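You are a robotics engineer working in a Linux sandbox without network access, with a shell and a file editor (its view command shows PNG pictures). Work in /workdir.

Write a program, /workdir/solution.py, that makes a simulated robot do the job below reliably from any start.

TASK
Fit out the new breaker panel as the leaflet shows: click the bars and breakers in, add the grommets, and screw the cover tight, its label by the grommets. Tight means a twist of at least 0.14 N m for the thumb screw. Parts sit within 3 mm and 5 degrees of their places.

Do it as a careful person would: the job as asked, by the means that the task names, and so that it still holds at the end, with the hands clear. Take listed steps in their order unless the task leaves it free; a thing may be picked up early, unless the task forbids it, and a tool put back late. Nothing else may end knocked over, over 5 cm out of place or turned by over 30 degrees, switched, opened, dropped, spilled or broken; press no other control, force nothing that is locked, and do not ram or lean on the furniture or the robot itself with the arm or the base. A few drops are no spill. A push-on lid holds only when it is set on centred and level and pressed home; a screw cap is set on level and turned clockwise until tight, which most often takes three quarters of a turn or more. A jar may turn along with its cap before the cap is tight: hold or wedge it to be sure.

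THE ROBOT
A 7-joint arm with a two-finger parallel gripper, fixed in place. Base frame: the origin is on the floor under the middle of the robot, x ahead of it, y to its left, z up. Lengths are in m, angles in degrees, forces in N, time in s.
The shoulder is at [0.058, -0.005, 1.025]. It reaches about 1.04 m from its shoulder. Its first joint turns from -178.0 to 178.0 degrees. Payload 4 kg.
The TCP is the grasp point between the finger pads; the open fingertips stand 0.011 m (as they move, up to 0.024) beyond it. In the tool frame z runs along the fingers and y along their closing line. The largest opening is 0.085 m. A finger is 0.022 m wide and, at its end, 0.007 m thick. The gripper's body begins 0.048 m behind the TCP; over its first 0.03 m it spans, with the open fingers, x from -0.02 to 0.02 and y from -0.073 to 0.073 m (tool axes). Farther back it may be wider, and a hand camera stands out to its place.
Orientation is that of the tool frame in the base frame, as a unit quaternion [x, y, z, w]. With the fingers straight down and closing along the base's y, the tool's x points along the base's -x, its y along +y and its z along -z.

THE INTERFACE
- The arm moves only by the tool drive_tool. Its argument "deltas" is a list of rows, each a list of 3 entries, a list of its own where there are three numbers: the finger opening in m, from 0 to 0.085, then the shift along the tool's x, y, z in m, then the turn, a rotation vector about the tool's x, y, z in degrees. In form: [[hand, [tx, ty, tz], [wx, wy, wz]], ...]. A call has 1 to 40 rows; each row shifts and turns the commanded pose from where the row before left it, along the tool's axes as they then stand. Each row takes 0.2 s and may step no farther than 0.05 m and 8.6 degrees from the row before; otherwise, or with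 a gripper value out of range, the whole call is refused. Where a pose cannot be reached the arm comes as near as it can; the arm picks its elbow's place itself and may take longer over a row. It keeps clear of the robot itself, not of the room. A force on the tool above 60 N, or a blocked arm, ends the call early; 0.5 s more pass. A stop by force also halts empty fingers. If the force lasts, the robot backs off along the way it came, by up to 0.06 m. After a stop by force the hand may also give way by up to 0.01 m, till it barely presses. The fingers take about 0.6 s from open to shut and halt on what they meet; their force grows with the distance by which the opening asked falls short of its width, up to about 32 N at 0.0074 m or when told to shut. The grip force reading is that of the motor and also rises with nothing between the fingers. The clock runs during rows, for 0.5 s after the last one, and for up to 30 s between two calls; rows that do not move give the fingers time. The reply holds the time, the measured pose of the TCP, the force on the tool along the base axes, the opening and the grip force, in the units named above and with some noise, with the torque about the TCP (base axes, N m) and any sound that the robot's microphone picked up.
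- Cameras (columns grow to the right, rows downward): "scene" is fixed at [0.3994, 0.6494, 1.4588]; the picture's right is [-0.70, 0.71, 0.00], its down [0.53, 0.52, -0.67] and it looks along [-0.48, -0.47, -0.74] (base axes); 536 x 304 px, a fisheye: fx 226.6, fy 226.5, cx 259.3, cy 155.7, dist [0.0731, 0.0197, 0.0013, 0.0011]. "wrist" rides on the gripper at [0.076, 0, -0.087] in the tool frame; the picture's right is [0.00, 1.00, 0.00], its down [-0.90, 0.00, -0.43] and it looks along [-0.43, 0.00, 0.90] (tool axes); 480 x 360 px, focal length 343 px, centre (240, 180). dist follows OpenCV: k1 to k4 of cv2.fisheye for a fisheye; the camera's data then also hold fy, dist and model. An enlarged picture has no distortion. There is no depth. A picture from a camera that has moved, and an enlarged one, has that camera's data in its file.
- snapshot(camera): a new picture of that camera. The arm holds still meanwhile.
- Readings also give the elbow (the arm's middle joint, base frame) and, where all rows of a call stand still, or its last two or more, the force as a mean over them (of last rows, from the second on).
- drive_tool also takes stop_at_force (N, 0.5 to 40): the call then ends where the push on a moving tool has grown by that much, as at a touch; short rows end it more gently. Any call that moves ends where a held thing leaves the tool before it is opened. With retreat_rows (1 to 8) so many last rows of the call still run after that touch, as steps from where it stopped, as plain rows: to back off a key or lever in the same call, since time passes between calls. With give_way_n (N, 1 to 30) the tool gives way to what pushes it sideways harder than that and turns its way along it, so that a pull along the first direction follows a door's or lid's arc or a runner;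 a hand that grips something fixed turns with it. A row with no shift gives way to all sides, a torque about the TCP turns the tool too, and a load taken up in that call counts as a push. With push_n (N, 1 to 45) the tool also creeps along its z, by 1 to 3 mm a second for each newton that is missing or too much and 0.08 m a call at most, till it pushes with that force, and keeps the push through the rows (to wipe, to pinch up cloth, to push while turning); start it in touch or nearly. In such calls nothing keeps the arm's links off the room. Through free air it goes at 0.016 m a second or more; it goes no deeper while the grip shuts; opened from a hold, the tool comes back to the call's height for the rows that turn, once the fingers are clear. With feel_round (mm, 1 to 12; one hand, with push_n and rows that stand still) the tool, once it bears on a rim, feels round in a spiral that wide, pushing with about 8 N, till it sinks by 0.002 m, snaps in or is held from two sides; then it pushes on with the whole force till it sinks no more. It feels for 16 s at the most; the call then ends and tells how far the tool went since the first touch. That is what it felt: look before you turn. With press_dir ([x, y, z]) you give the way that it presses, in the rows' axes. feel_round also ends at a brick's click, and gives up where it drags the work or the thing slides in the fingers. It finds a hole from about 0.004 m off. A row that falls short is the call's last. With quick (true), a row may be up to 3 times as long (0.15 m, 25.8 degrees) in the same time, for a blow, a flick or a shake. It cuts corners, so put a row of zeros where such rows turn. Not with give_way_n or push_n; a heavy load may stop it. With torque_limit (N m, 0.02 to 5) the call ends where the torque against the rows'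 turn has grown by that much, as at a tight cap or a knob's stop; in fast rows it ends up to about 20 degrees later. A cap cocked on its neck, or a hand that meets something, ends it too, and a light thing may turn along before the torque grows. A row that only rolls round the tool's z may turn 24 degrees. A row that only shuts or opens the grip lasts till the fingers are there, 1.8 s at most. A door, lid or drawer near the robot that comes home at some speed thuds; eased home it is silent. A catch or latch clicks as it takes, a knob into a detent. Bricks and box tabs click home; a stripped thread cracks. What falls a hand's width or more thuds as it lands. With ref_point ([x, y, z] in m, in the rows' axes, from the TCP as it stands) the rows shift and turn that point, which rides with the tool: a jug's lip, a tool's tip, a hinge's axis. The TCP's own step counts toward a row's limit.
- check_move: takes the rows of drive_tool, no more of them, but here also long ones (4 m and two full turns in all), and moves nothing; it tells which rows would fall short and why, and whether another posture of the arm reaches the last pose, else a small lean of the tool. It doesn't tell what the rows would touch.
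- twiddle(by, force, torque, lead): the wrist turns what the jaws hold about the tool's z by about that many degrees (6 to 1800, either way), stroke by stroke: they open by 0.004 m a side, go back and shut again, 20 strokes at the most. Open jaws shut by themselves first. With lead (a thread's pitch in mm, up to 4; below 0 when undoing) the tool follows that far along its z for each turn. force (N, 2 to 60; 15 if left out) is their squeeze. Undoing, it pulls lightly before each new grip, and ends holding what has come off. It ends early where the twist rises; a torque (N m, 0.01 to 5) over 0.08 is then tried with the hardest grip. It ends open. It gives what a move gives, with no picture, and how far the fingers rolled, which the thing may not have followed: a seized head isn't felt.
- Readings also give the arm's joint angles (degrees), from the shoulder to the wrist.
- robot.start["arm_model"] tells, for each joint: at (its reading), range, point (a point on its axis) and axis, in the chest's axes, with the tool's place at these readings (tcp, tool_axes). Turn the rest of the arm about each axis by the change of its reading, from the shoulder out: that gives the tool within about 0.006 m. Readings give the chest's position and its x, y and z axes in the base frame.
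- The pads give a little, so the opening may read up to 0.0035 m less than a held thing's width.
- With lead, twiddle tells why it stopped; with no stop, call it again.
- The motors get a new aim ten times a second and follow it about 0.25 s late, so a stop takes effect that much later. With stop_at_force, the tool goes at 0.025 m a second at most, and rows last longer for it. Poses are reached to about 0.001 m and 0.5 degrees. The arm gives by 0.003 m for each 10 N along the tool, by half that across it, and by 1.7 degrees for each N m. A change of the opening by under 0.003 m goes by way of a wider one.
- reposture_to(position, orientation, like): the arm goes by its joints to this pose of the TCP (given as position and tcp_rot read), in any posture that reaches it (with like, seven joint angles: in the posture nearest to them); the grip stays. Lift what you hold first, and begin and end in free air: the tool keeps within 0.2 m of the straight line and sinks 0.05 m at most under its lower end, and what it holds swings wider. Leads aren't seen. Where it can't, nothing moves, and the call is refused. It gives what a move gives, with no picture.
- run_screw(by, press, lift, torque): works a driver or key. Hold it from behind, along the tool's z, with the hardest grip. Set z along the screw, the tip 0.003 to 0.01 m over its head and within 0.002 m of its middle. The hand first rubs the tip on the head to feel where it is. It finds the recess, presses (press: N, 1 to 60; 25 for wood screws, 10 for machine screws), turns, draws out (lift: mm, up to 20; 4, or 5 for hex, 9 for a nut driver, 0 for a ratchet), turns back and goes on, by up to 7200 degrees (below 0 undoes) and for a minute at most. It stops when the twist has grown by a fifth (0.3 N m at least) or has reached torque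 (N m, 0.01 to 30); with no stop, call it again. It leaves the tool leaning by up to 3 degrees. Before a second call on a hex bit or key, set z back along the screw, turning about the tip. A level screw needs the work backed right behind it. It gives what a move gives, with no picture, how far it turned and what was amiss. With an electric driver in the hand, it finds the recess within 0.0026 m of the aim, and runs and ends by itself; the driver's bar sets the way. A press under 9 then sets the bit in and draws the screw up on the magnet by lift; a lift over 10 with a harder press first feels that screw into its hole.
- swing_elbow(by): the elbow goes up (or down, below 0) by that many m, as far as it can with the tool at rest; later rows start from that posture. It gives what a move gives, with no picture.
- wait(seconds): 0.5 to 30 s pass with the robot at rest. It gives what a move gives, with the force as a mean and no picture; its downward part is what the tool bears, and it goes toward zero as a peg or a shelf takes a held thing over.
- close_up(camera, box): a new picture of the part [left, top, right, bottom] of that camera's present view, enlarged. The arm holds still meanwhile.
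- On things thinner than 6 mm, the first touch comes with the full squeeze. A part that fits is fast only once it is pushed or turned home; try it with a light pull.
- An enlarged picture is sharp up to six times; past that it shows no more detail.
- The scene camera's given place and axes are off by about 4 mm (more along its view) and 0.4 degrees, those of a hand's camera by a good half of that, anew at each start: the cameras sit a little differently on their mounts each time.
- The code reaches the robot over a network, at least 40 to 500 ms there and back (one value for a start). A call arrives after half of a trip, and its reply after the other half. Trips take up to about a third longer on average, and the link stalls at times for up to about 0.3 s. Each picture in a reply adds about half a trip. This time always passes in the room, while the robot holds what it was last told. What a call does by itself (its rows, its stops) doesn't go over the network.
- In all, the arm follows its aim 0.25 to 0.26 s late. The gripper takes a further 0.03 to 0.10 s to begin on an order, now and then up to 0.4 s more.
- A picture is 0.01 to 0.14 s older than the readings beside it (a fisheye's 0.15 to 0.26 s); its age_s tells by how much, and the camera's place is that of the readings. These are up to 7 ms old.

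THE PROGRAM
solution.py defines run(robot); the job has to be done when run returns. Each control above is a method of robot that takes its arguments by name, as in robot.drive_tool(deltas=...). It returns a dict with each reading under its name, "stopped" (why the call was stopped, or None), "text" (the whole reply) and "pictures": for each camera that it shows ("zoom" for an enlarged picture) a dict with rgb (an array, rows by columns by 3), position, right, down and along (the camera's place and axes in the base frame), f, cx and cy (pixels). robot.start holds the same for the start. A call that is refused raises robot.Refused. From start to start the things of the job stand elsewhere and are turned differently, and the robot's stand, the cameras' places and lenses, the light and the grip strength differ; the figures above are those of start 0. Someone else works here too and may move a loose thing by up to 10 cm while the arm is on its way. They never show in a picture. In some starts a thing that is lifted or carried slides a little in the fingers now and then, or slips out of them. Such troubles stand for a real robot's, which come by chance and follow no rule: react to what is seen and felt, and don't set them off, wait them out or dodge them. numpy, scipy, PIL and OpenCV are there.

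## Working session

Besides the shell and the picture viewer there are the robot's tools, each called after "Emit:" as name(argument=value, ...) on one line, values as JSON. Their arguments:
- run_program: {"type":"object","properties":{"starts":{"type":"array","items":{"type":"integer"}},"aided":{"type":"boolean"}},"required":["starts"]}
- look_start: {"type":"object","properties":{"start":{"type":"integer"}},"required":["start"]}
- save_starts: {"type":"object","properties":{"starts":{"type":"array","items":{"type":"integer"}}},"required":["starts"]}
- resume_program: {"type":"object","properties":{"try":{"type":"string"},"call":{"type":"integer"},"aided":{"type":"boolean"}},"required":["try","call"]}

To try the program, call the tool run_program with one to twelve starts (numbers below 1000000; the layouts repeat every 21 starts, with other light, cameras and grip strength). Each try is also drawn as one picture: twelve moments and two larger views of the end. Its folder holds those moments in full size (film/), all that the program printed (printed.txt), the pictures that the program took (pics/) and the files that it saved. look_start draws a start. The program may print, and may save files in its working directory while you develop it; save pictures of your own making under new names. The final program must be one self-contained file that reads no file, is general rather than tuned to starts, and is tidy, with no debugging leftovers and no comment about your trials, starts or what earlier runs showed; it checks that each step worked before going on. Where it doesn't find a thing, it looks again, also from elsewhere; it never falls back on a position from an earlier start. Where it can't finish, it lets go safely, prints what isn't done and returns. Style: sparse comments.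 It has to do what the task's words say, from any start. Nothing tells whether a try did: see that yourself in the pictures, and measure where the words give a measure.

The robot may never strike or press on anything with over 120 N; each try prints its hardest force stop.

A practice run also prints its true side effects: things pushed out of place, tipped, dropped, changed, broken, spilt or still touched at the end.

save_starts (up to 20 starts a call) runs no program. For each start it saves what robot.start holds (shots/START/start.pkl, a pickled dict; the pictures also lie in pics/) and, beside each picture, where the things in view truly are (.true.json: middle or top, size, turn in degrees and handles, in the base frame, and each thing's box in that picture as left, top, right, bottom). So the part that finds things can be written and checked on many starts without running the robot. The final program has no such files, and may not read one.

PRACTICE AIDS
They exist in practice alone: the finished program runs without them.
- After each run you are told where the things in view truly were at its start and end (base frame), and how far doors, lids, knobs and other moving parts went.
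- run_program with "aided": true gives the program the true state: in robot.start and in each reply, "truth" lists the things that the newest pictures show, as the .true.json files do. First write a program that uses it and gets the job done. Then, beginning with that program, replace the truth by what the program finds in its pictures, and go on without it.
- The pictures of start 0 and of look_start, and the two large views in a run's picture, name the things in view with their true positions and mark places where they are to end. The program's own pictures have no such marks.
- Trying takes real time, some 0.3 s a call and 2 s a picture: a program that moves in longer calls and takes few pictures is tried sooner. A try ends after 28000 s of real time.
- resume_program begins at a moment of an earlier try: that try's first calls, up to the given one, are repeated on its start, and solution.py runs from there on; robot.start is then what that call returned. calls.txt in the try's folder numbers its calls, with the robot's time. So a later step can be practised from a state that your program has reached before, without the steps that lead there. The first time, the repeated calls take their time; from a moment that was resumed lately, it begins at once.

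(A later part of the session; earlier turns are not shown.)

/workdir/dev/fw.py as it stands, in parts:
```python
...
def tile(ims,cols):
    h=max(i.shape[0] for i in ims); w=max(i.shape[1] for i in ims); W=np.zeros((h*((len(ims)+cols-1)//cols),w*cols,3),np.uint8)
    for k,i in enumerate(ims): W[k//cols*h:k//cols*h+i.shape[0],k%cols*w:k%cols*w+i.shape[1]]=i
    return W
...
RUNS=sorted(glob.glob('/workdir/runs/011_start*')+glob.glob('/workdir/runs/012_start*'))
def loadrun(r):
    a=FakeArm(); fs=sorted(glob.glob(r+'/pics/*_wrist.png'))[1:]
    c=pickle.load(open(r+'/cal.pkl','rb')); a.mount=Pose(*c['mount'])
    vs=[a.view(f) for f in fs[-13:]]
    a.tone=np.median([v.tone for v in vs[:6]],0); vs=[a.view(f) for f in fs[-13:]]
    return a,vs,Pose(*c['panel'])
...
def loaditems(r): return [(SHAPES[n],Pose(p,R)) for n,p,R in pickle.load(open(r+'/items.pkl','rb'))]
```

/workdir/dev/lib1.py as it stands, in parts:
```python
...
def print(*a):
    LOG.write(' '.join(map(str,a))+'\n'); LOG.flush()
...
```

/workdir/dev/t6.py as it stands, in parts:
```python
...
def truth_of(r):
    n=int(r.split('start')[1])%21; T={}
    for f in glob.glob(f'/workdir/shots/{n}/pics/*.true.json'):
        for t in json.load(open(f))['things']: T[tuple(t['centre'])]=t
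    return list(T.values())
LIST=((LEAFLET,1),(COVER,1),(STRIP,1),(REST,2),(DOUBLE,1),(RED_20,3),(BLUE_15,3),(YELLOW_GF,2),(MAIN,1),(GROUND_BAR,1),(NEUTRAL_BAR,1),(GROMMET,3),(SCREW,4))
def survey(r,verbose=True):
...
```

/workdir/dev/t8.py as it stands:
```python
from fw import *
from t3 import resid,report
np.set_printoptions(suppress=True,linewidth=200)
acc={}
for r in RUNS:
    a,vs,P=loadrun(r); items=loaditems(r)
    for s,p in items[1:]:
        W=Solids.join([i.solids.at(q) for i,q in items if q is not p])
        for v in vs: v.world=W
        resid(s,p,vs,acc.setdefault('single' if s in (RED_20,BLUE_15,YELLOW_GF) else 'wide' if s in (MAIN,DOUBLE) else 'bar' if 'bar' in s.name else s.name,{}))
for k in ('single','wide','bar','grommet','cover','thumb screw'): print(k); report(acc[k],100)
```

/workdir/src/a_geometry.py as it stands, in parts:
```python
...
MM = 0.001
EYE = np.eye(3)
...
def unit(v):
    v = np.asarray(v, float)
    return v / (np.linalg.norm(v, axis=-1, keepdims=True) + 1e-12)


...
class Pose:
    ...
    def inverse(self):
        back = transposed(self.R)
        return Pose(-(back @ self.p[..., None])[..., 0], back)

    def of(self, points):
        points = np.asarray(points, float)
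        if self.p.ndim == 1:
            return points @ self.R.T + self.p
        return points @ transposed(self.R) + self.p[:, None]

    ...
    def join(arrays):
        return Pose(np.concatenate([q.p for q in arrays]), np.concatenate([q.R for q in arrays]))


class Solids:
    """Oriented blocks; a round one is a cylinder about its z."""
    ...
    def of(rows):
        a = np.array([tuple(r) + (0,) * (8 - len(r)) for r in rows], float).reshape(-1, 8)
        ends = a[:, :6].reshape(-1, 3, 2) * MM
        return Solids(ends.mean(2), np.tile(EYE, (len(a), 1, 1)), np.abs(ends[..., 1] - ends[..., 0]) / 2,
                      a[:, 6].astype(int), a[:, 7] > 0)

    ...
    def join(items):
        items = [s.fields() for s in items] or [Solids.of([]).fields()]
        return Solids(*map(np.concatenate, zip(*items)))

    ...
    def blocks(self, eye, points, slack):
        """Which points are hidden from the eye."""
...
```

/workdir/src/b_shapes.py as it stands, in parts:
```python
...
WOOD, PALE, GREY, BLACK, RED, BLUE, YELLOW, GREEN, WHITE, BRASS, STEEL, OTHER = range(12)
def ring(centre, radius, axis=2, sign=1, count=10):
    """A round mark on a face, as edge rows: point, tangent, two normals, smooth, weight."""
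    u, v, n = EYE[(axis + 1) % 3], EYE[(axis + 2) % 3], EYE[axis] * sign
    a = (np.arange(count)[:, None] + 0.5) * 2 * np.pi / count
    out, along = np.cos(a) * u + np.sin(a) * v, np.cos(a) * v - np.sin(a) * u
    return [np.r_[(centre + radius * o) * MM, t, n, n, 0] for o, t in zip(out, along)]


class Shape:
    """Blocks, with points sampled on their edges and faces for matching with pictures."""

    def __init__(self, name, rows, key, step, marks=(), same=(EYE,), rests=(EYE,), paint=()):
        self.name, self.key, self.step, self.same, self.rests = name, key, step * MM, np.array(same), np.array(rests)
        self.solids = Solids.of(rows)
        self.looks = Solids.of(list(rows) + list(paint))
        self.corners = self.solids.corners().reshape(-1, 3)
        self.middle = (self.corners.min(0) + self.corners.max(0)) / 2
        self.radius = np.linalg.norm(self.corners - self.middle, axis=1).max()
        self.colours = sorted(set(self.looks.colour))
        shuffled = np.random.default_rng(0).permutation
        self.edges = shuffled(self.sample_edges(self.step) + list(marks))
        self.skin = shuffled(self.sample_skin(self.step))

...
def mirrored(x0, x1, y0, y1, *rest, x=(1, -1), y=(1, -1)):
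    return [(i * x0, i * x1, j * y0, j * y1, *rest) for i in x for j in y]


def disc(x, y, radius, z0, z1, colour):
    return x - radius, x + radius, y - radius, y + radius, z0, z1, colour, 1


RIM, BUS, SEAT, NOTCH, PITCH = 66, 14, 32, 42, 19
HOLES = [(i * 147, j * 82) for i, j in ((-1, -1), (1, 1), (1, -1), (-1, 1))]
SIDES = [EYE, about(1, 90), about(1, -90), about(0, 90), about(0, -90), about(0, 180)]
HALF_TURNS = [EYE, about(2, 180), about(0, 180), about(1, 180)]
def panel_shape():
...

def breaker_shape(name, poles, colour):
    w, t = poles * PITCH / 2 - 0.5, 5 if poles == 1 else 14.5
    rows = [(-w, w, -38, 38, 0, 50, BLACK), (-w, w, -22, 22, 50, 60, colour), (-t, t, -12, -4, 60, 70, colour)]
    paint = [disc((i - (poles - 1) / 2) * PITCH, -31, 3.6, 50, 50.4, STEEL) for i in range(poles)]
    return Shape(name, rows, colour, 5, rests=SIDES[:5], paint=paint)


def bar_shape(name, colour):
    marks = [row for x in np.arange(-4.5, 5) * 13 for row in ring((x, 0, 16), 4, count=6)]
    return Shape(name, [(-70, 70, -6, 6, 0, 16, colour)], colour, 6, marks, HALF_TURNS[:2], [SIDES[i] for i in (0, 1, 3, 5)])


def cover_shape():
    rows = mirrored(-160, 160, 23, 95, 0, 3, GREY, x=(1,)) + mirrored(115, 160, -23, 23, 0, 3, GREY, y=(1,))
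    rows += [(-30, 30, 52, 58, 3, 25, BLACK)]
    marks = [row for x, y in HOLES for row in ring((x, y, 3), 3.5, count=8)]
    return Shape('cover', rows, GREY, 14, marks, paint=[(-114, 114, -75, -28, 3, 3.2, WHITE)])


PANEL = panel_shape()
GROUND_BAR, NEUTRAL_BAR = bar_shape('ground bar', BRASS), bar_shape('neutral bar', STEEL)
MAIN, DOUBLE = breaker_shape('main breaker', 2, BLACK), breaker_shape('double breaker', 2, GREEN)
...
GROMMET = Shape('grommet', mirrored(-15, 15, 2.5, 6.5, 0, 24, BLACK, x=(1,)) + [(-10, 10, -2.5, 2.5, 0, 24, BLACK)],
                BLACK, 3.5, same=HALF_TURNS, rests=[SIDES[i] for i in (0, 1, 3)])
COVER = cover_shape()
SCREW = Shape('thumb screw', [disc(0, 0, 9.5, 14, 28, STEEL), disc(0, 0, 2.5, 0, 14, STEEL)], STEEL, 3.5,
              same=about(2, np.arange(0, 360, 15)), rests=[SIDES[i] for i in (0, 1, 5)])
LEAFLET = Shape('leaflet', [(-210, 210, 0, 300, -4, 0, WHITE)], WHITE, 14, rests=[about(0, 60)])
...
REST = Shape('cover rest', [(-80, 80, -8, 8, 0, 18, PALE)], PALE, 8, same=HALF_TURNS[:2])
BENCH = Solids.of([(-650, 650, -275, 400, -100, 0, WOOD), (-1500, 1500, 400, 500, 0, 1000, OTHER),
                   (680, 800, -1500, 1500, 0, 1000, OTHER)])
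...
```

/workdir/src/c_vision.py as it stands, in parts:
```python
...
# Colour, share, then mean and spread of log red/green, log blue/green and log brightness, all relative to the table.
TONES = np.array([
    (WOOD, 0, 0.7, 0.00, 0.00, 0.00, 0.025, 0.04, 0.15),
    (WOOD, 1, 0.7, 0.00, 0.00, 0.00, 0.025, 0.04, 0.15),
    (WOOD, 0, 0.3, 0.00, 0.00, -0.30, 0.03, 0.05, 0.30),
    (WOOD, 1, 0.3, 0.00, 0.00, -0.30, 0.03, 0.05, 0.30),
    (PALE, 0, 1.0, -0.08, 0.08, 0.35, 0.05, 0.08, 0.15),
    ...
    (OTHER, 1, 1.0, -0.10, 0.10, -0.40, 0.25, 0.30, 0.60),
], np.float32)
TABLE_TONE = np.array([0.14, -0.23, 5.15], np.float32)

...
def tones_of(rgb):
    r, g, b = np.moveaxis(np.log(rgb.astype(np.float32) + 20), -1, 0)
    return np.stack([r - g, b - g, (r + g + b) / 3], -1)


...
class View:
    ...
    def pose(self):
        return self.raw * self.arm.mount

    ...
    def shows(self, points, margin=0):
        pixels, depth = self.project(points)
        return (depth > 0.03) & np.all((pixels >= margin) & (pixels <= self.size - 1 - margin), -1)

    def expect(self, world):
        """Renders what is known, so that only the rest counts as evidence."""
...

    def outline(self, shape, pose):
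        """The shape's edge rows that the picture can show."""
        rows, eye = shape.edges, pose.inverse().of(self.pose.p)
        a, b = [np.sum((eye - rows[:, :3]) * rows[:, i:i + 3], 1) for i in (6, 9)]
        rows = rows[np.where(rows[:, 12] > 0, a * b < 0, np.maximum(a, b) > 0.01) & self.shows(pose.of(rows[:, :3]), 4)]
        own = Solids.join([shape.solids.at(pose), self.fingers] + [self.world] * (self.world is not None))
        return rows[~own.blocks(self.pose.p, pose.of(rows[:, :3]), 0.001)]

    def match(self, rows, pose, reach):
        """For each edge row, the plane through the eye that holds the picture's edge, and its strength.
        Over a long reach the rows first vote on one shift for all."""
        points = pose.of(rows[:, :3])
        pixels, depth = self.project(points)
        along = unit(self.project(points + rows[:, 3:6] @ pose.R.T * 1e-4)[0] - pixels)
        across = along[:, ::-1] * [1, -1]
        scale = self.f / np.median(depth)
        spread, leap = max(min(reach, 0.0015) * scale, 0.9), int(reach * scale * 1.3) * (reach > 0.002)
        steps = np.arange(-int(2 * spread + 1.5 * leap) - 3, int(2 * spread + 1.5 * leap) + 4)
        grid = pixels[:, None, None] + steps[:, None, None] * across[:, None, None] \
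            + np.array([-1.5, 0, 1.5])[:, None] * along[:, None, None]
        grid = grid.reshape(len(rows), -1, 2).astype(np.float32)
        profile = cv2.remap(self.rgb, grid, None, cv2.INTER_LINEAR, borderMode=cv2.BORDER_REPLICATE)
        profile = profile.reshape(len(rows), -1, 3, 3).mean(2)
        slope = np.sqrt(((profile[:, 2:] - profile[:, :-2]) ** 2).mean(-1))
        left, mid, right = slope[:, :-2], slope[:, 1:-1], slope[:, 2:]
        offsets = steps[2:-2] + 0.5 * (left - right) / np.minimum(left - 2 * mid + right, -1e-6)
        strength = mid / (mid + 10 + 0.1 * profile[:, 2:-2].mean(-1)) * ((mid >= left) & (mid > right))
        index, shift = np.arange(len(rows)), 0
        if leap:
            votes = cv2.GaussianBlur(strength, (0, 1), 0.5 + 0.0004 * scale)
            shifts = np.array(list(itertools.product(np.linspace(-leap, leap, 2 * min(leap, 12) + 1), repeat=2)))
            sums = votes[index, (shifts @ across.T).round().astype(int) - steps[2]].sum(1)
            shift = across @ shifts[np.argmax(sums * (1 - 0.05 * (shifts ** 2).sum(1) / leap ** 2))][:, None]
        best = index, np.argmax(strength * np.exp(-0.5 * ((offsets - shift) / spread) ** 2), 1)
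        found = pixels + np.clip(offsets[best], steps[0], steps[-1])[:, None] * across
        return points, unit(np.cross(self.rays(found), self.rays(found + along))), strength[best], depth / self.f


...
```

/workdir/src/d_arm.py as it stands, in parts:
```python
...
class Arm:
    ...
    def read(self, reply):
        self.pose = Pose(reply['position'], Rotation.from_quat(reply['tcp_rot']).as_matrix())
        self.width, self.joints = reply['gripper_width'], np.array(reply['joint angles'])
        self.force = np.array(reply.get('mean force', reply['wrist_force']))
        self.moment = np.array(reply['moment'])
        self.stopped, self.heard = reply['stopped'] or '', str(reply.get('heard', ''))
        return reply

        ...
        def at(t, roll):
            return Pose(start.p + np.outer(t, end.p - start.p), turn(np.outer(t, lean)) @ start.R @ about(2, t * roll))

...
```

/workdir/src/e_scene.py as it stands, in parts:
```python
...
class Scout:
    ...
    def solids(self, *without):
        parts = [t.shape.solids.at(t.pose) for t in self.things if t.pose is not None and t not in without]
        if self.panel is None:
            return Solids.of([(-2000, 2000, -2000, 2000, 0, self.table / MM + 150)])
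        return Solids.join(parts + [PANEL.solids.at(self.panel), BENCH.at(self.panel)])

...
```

```bash
cd /workdir; python3 - <<'E'
p='/workdir/src/b_shapes.py'; s=open(p).read()
s=s.replace("same=(EYE,), rests=(EYE,), paint=()):","same=(EYE,), rests=(EYE,), paint=(), bevel=0):")
s=s.replace("        self.solids = Solids.of(rows)\n        self.looks = Solids.of(list(rows) + list(paint))\n","        self.solids, self.looks, self.bevel = Solids.of(rows), Solids.of(list(rows) + list(paint)), bevel * MM\n")
old=s[s.index("def breaker_shape"):s.index("PANEL = panel_shape()")]
new='''def breaker_shape(name, poles, colour):
    w, t = poles * PITCH / 2 - 0.5, 5 if poles == 1 else 14.5
    rows = [(-w, w, -38, 38, 0, 49.5, BLACK), (-w, w, -22, 22, 49.5, 60, colour), (-t, t, -11.8, -3.8, 60, 70, colour)]
    paint = [disc((i - (poles - 1) / 2) * PITCH, -31, 3.6, 49.5, 49.7, STEEL) for i in range(poles)]
    return Shape(name, rows, colour, 5, rests=SIDES[:5], paint=paint, bevel=1.3)


def bar_shape(name, colour):
    marks = [row for x in np.arange(-4.5, 5) * 13 for row in ring((x, 0, 15.5), 4, count=4)]
    return Shape(name, [(-70, 70, -6, 6, 0, 15.3, colour)], colour, 6, marks, HALF_TURNS[:2],
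                 [SIDES[i] for i in (0, 1, 3, 5)], bevel=0.8)


def cover_shape():
    rows = mirrored(-160, 160, 23, 95, 0.5, 3, GREY, x=(1,)) + mirrored(115, 160, -23, 23, 0.5, 3, GREY, y=(1,))
    rows += [(-30, 30, 52, 58, 3, 25, BLACK)]
    marks = [row for x, y in HOLES for row in ring((x, y, 3), 3.5, count=12)]
    return Shape('cover', rows, GREY, 14, marks, paint=[(-114, 114, -73, -29.3, 3, 3.2, WHITE)], bevel=0.5)


'''
s=s.replace(old,new)
s=s.replace("rests=[SIDES[i] for i in (0, 1, 3)])","rests=[SIDES[i] for i in (0, 1, 3)], bevel=1.2)").replace("rests=[SIDES[i] for i in (0, 1, 5)])","rests=[SIDES[i] for i in (0, 1, 5)], bevel=0.5)")
open(p,'w').write(s)
p='/workdir/src/c_vision.py'; s=open(p).read()
old=s[s.index("    def outline("):s.index("    def match(")]
new='''    def outline(self, shape, pose):
        """The shape's edge rows that the picture can show, moved onto the rounding of the edges."""
        rows, eye = shape.edges, pose.inverse().of(self.pose.p)
        a, b = [np.sum((eye - rows[:, :3]) * rows[:, i:i + 3], 1) for i in (6, 9)]
        seen = np.where(rows[:, 12] > 0, a * b < 0, np.maximum(a, b) > 0.01) & self.shows(pose.of(rows[:, :3]), 4)
        others = Solids.join([shape.solids.at(pose), self.fingers] + [self.world] * (self.world is not None))
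        seen[seen] = ~others.blocks(self.pose.p, pose.of(rows[seen, :3]), 0.001)
        rows, a, b = rows[seen], a[seen, None], b[seen, None]
        n, m = rows[:, 6:9], rows[:, 9:12]
        out = unit(np.where(a * b < 0, n * np.abs(b) + m * np.abs(a), n + m))
        rows[:, :3] += shape.bevel * (out - n - m) * (np.sum(n * m, 1, keepdims=True) < 0.5)
        return rows

'''
s=s.replace(old,new); open(p,'w').write(s)
E
cd dev; cat > t9.py <<'E'
# fit TONES from labelled pixels
from fw import *
import re
np.set_printoptions(suppress=True,linewidth=200)
rng=np.random.default_rng(0); D={}
for r in RUNS:
    a,vs,P=loadrun(r); items=loaditems(r)
    W=Solids.join([BENCH.at(P)]+[s.looks.at(p) for s,p in items])
    for v in vs:
        v.expect(W); t=tones_of(cv2.resize(v.rgb,None,fx=.5,fy=.5,interpolation=cv2.INTER_AREA))-v.tone
        ok=cv2.erode((v.depth>0.02).astype(np.uint8),np.ones((5,5)))>0
        lf=[(s,p) for s,p in items if s is LEAFLET]
        for l in np.unique(v.labels):
            m=(cv2.erode((v.labels==l).astype(np.uint8),np.ones((2,2)) if l//2 in (STEEL,BRASS) else np.ones((3,3)))>0)&ok
            x=t[m]
            if len(x): D.setdefault(int(l),[]).append(x[rng.permutation(len(x))[:int(15*len(x)**.5)]])
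names='WOOD PALE GREY BLACK RED BLUE YELLOW GREEN WHITE BRASS STEEL OTHER'.split(); out=[]
def dens(x,m,s): return (1+(((x-m)/s)**2).sum(1)/9)**-6/s.prod()*0.078
for l in range(22):
    x=np.concatenate(D[l]); x=x[rng.permutation(len(x))[:20000]]
    K=2 if l//2 in (WOOD,GREY,BLACK,STEEL,BRASS,WHITE,PALE) and l!=1 else 1
    m=np.array([np.median(c,0) for c in np.array_split(x[np.argsort(x[:,2])],K)]); s=np.tile(x.std(0),(K,1)); w=np.ones(K)/K
    for it in range(40):
        p=np.array([w[k]*dens(x,m[k],s[k]) for k in range(K)]); p/=p.sum(0)+0.01
        for k in range(K):
            u=p[k]*12/(9+(((x-m[k])/s[k])**2).sum(1)); m[k]=u@x/u.sum(); s[k]=np.sqrt(u@(x-m[k])**2/p[k].sum()+np.array([.012,.02,.06])**2)
        w=p.sum(1)/p.sum()
    for k in range(K): out.append('(%s, %d, %.1f, '%(names[l//2],l%2,max(w[k],.1))+', '.join('%.2f'%z for z in np.r_[m[k],s[k]*1.15])+')')
out=[o.replace('-0.00','0.00') for o in out if not o.startswith('(WOOD, 1')]+['(OTHER, 0, 0.5, -0.10, 0.10, -0.40, 0.25, 0.30, 0.60)']
txt=''.join('    '+', '.join(out[i:i+2])+',\n' for i in range(0,len(out),2)); print(txt)
p='/workdir/src/c_vision.py'; s=open(p).read(); a=s.index("TONES = np.array(["); b=s.index("], np.float32)\nTABLE_TONE")
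open(p,'w').write(s[:a]+"TONES = np.array([\n"+txt+s[b:])
E
python3 t9.py
```

```text
    (WOOD, 0, 0.1, -0.03, 0.06, -0.60, 0.03, 0.05, 0.30), (WOOD, 0, 1.0, 0.00, 0.00, 0.00, 0.02, 0.03, 0.14),
    (PALE, 0, 0.8, -0.03, 0.03, 0.43, 0.03, 0.04, 0.13), (PALE, 0, 0.2, -0.10, 0.12, 0.42, 0.02, 0.07, 0.10),
    (PALE, 1, 0.9, 0.02, 0.02, -0.68, 0.02, 0.04, 0.16), (PALE, 1, 0.1, 0.06, -0.06, -0.53, 0.03, 0.04, 0.29),
    (GREY, 0, 0.1, -0.13, 0.22, -0.35, 0.02, 0.03, 0.37), (GREY, 0, 0.9, -0.13, 0.22, 0.09, 0.02, 0.03, 0.20),
    (GREY, 1, 0.1, -0.22, 0.27, -0.78, 0.06, 0.05, 0.22), (GREY, 1, 0.9, -0.14, 0.23, -0.38, 0.03, 0.04, 0.23),
    (BLACK, 0, 0.1, -0.13, 0.25, -1.33, 0.03, 0.04, 0.27), (BLACK, 0, 1.0, -0.11, 0.21, -0.54, 0.02, 0.03, 0.25),
    (BLACK, 1, 0.4, -0.04, 0.11, -0.95, 0.03, 0.05, 0.24), (BLACK, 1, 0.6, -0.08, 0.17, -0.94, 0.03, 0.04, 0.21),
    (RED, 0, 1.0, 0.44, 0.18, -0.05, 0.33, 0.03, 0.36), (RED, 1, 1.0, 0.78, 0.12, -0.84, 0.08, 0.05, 0.16),
    (BLUE, 0, 1.0, -0.25, 0.53, -0.06, 0.09, 0.15, 0.30), (BLUE, 1, 1.0, -0.31, 0.64, -0.85, 0.07, 0.06, 0.22),
    (YELLOW, 0, 1.0, 0.05, -0.67, 0.07, 0.04, 0.19, 0.15), (YELLOW, 1, 1.0, 0.11, -0.83, -0.53, 0.03, 0.16, 0.20),
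    (GREEN, 0, 1.0, -0.48, -0.09, -0.21, 0.08, 0.06, 0.13), (GREEN, 1, 1.0, -0.36, 0.07, -0.93, 0.09, 0.08, 0.40),
    (WHITE, 0, 0.3, -0.11, 0.19, 0.47, 0.02, 0.03, 0.16), (WHITE, 0, 0.7, -0.11, 0.19, 0.48, 0.02, 0.03, 0.14),
    (WHITE, 1, 0.4, -0.11, 0.17, -0.15, 0.02, 0.04, 0.25), (WHITE, 1, 0.6, -0.09, 0.15, 0.36, 0.02, 0.03, 0.17),
    (BRASS, 0, 0.6, 0.00, -0.20, 0.17, 0.04, 0.06, 0.21), (BRASS, 0, 0.4, -0.09, 0.00, 0.43, 0.03, 0.13, 0.15),
    (BRASS, 1, 0.7, 0.13, -0.34, -0.63, 0.03, 0.08, 0.15), (BRASS, 1, 0.3, 0.05, -0.15, -0.34, 0.04, 0.09, 0.29),
    (STEEL, 0, 0.2, -0.18, 0.27, 0.00, 0.04, 0.05, 0.15), (STEEL, 0, 0.8, -0.12, 0.21, 0.37, 0.02, 0.03, 0.27),
    (STEEL, 1, 0.9, -0.02, 0.04, -0.34, 0.02, 0.04, 0.23), (STEEL, 1, 0.1, -0.09, 0.16, 0.04, 0.03, 0.04, 0.33),
    (OTHER, 0, 0.5, -0.10, 0.10, -0.40, 0.25, 0.30, 0.60),
```

```bash
cd /workdir/dev; python3 - <<'E'
s=open('t9.py').read()
s=s.replace("    K=2 if l//2 in (WOOD,GREY,BLACK,STEEL,BRASS,WHITE,PALE) and l!=1 else 1\n","    if l//2 in (RED,BLUE,YELLOW,GREEN): x=x[np.hypot(x[:,0]+.11,x[:,1]-.19)>0.17]\n    K=2 if l in (0,2*PALE,2*GREY+1,2*BLACK,2*BRASS,2*BRASS+1,2*STEEL,2*STEEL+1) else 1\n").replace("max(w[k],.1)","min(max(w[k],.2),.8) if K>1 else 1")
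open('t9.py','w').write(s)
E
python3 t9.py >/dev/null; grep -n "RED, \|BLUE, 0" ../src/c_vision.py; cat > t7.py <<'E'
from t6 import *
def one(r):
    t=time.process_time(); a,vs,P,items=survey(r,False); T=truth_of(r); E=[]
    for s,p in items:
        m=p.of(s.middle); tt=min(T,key=lambda t:np.linalg.norm(m-t['centre'])); d=(m-tt['centre'])*1000
        k=360 if len(s.same)==1 else 180
        if np.linalg.norm(d)<15 and s is not REST: E.append((s.name,*d,0 if s is SCREW else (p.yaw-tt['yaw']+k/2)%k-k/2))
    print(r[-8:],[(s.name[:8],sum(i[0] is s for i in items)-c) for s,c in LIST if sum(i[0] is s for i in items)!=c],[(e[0],np.round(e[1:],1)) for e in E if np.hypot(*e[1:3])>1.3 or abs(e[4])>2],'%.0fs'%(time.process_time()-t),flush=True)
    pickle.dump([(s.name,p.p,p.R) for s,p in items],open(r+'/items.pkl','wb'))
    return E
if __name__=='__main__':
    import multiprocessing as mp
    E=sum(mp.Pool(2).map(one,RUNS),[])
    for n in sorted({e[0] for e in E}):
        x=np.array([e[1:] for e in E if e[0]==n]); x=x[np.abs(x[:,3])<20]; print(n,len(x),x.mean(0).round(2),x.std(0).round(2))
E
export OMP_NUM_THREADS=1 OPENBLAS_NUM_THREADS=1; python3 t7.py 2>/dev/null; python3 t8.py | awk '/^[xyz] /{gsub(/[\[\]]/," "); if ($7*$7>0.2 || $8*$8>0.2) print; next} {print}'
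```

```text
10:    (BLACK, 1, 1.0, -0.06, 0.15, -0.95, 0.04, 0.06, 0.22), (RED, 0, 1.0, 0.53, 0.17, -0.15, 0.27, 0.03, 0.30),
11:    (RED, 1, 1.0, 0.78, 0.12, -0.84, 0.08, 0.05, 0.16), (BLUE, 0, 1.0, -0.27, 0.58, -0.14, 0.07, 0.10, 0.22),
1_start0 [('cover re', -1)] [('double breaker', array([-1.2, -0.5,  0.4, -0.4]))] 34s
_start24 [] [('main breaker', array([0.7, 1.1, 0.5, 1.5])), ('ground bar', array([-0.7,  1.8,  0.1, -0.4]))] 34s
1_start1 [] [('cover', array([ 1.7, -0.8,  1.5,  0.1])), ('main breaker', array([ 1.2, -0.5,  0.3,  0.5])), ('ground bar', array([ 0.6, -1.4, -0. ,  0.3])), ('grommet', array([ 1.1, -1.1,  0.3, -1.3]))] 34s
_start25 [] [('double breaker', array([ 1.4, -0. ,  0.4, -0.3])), ('red breaker', array([  0.6,  -0.6,   0.4, 178.3])), ('blue breaker', array([ 1.4, -0.1,  0.3, -0. ])), ('blue breaker', array([1.6, 0.7, 0.4, 2.7])), ('neutral bar', array([ 1.4, -0.2,  0. ,  0.6]))] 34s
_start26 [('thumb sc', -1)] [('red breaker', array([  1. ,   0.1,   0.6, 178.9])), ('red breaker', array([ 1.6, -0. ,  0.6, -0. ])), ('blue breaker', array([  0.9,  -0. ,   0.6, 179.7])), ('blue breaker', array([  0.6,  -0.3,   0.6, 179.5])), ('yellow breaker', array([ 1.3, -0.4,  0.6, -0.7]))] 33s
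_start30 [] [('red breaker', array([ 0.2,  1. ,  0.5, -2.1])), ('red breaker', array([-0.7,  1.7,  0.5,  0.5])), ('yellow breaker', array([  0.6,   0.6,   0.5, 179.8])), ('grommet', array([-0.4,  1.3,  0.5,  0.6]))] 33s
_start31 [] [] 31s
_start28 [] [('double breaker', array([-1.3, -0.2,  0.3,  0.5])), ('red breaker', array([-1.6, -0.5,  0.3, -0.1])), ('red breaker', array([-1.7,  0.1,  0.3,  0.2])), ('blue breaker', array([  -0.7,   -0. ,    0.3, -179.8])), ('blue breaker', array([-1.4, -0.2,  0.3,  0.1])), ('ground bar', array([-1.3, -0. , -0.1, -0.2])), ('grommet', array([-1.4, -0.5,  0.3,  0.2]))] 33s
_start32 [] [] 32s
_start40 [] [('red breaker', array([  -0.3,   -0.4,    0.4, -179.5])), ('blue breaker', array([  0.2,   1.4,   0.4, 178.4]))] 31s
_start35 [('cover re', -1)] [] 35s
blue breaker 29 [ 0.02 -0.01  0.36  0.15] [0.67 0.41 0.09 0.74]
cover 11 [ 0.07 -0.19  1.32  0.14] [0.73 0.45 0.27 0.21]
double breaker 11 [ 0.05 -0.06  0.37 -0.19] [0.85 0.51 0.1  0.61]
grommet 29 [ 0.1  -0.12  0.37  0.02] [0.62 0.55 0.1  0.64]
ground bar 11 [ 0.13 -0.03  0.02 -0.04] [0.66 0.73 0.1  0.27]
main breaker 11 [0.24 0.23 0.37 0.1 ] [0.61 0.43 0.1  0.57]
neutral bar 11 [0.07 0.08 0.02 0.15] [0.71 0.34 0.1  0.3 ]
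red breaker 30 [-0.02 -0.14  0.37 -0.02] [0.77 0.62 0.1  0.71]
thumb screw 2 [0.02 0.16 0.59 0.  ] [0.24 0.12 0.07 0.  ]
yellow breaker 21 [ 0.07 -0.07  0.37 -0.02] [0.6  0.39 0.1  0.36]
single
x 4.2 69.6 n 216 d  -0.07 -0.64  str 0.7 in 0.62
x 11.4 69.6 n 278 d  -1.15 -0.3   str 0.65 in 0.55
x 21.6 59.6 n 948 d  -0.26 -1.34  str 0.73 in 0.69
x 37.6 49.1 n 939 d  -0.08 -1.22  str 0.66 in 0.44
x 37.8 48.9 n 111 d  -0.58 -0.38  str 0.71 in 0.73
y 3.2 49.3 n 243 d   0.11 -0.48  str 0.75 in 0.64
y 4.6 69.6 n 512 d  -0.45 -0.4   str 0.64 in 0.68
y 8.4 0.2 n 147 d  -0.56  1.07  str 0.79 in 0.59
y 8.5 0.3 n 103 d  -1.08  1.31  str 0.78 in 0.76
y 8.6 0.4 n 105 d  -1.08  1.16  str 0.76 in 0.5
y 8.6 49.1 n 1639 d  -0.35 -1.58  str 0.65 in 0.57
y 8.6 59.6 n 2400 d  -0.18 -1.3   str 0.71 in 0.73
y 8.7 0.5 n 179 d  -0.89  0.73  str 0.73 in 0.39
y 8.8 0.6 n 335 d  -1.4   0.87  str 0.7 in 0.51
y 8.8 0.7 n 105 d  -1.55  0.84  str 0.71 in 0.66
y 8.9 0.7 n 184 d  -1.45  0.71  str 0.68 in 0.52
y 8.9 0.8 n 529 d  -1.76  0.8   str 0.65 in 0.53
y 8.9 0.9 n 441 d  -1.57  0.68  str 0.64 in 0.63
y 9.0 1.0 n 500 d  -1.64  0.62  str 0.65 in 0.76
y 9.0 1.1 n 459 d  -1.33  0.42  str 0.59 in 0.66
wide
x 4.2 69.6 n 112 d   0.07 -0.76  str 0.72 in 0.77
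x 21.6 59.6 n 230 d  -0.49 -1.25  str 0.72 in 0.67
x 37.6 49.1 n 236 d  -0.31 -1.11  str 0.69 in 0.53
y 18.1 49.1 n 203 d  -0.09 -0.73  str 0.68 in 0.6
y 18.1 59.6 n 287 d  -0.14 -0.49  str 0.68 in 0.65
y 18.5 1.0 n 115 d  -1.55  0.39  str 0.59 in 0.68
bar
x 5.8 15.1 n 1873 d  -0.24 -0.52  str 0.82 in 0.82
x 5.9 14.8 n 256 d  -0.47 -0.11  str 0.69 in 0.85
x 5.9 14.9 n 222 d  -0.71 -0.24  str 0.6 in 0.59
x 6.0 0.8 n 240 d  -0.91  0.17  str 0.79 in 0.63
x 6.0 14.5 n 133 d  -0.66 -0.04  str 0.78 in 0.73
x 6.0 14.6 n 567 d  -0.78  0.01  str 0.77 in 0.61
x 6.0 14.7 n 401 d  -0.47 -0.4   str 0.72 in 0.7
y 69.8 15.1 n 174 d  -0.2  -0.57  str 0.8 in 0.77
grommet
x 6.1 23.6 n 1375 d  -0.32 -0.96  str 0.68 in 0.55
y 9.6 23.6 n 328 d  -0.04 -0.57  str 0.7 in 0.83
cover
x 23.0 0.8 n 177 d   0.53 -0.    str 0.8 in 0.97
x 23.0 1.0 n 110 d  0.63 0.12  str 0.67 in 0.78
x 23.1 2.9 n 774 d   0.26 -1.33  str 0.76 in 0.8
x 94.8 0.6 n 122 d  -0.69  0.95  str 0.81 in 0.71
x 94.9 0.7 n 153 d  -0.77  0.02  str 0.8 in 0.71
x 94.9 2.9 n 705 d   0.03 -0.74  str 0.76 in 0.78
y 115.1 2.9 n 131 d  -0.59 -0.22  str 0.79 in 0.72
thumb screw
```

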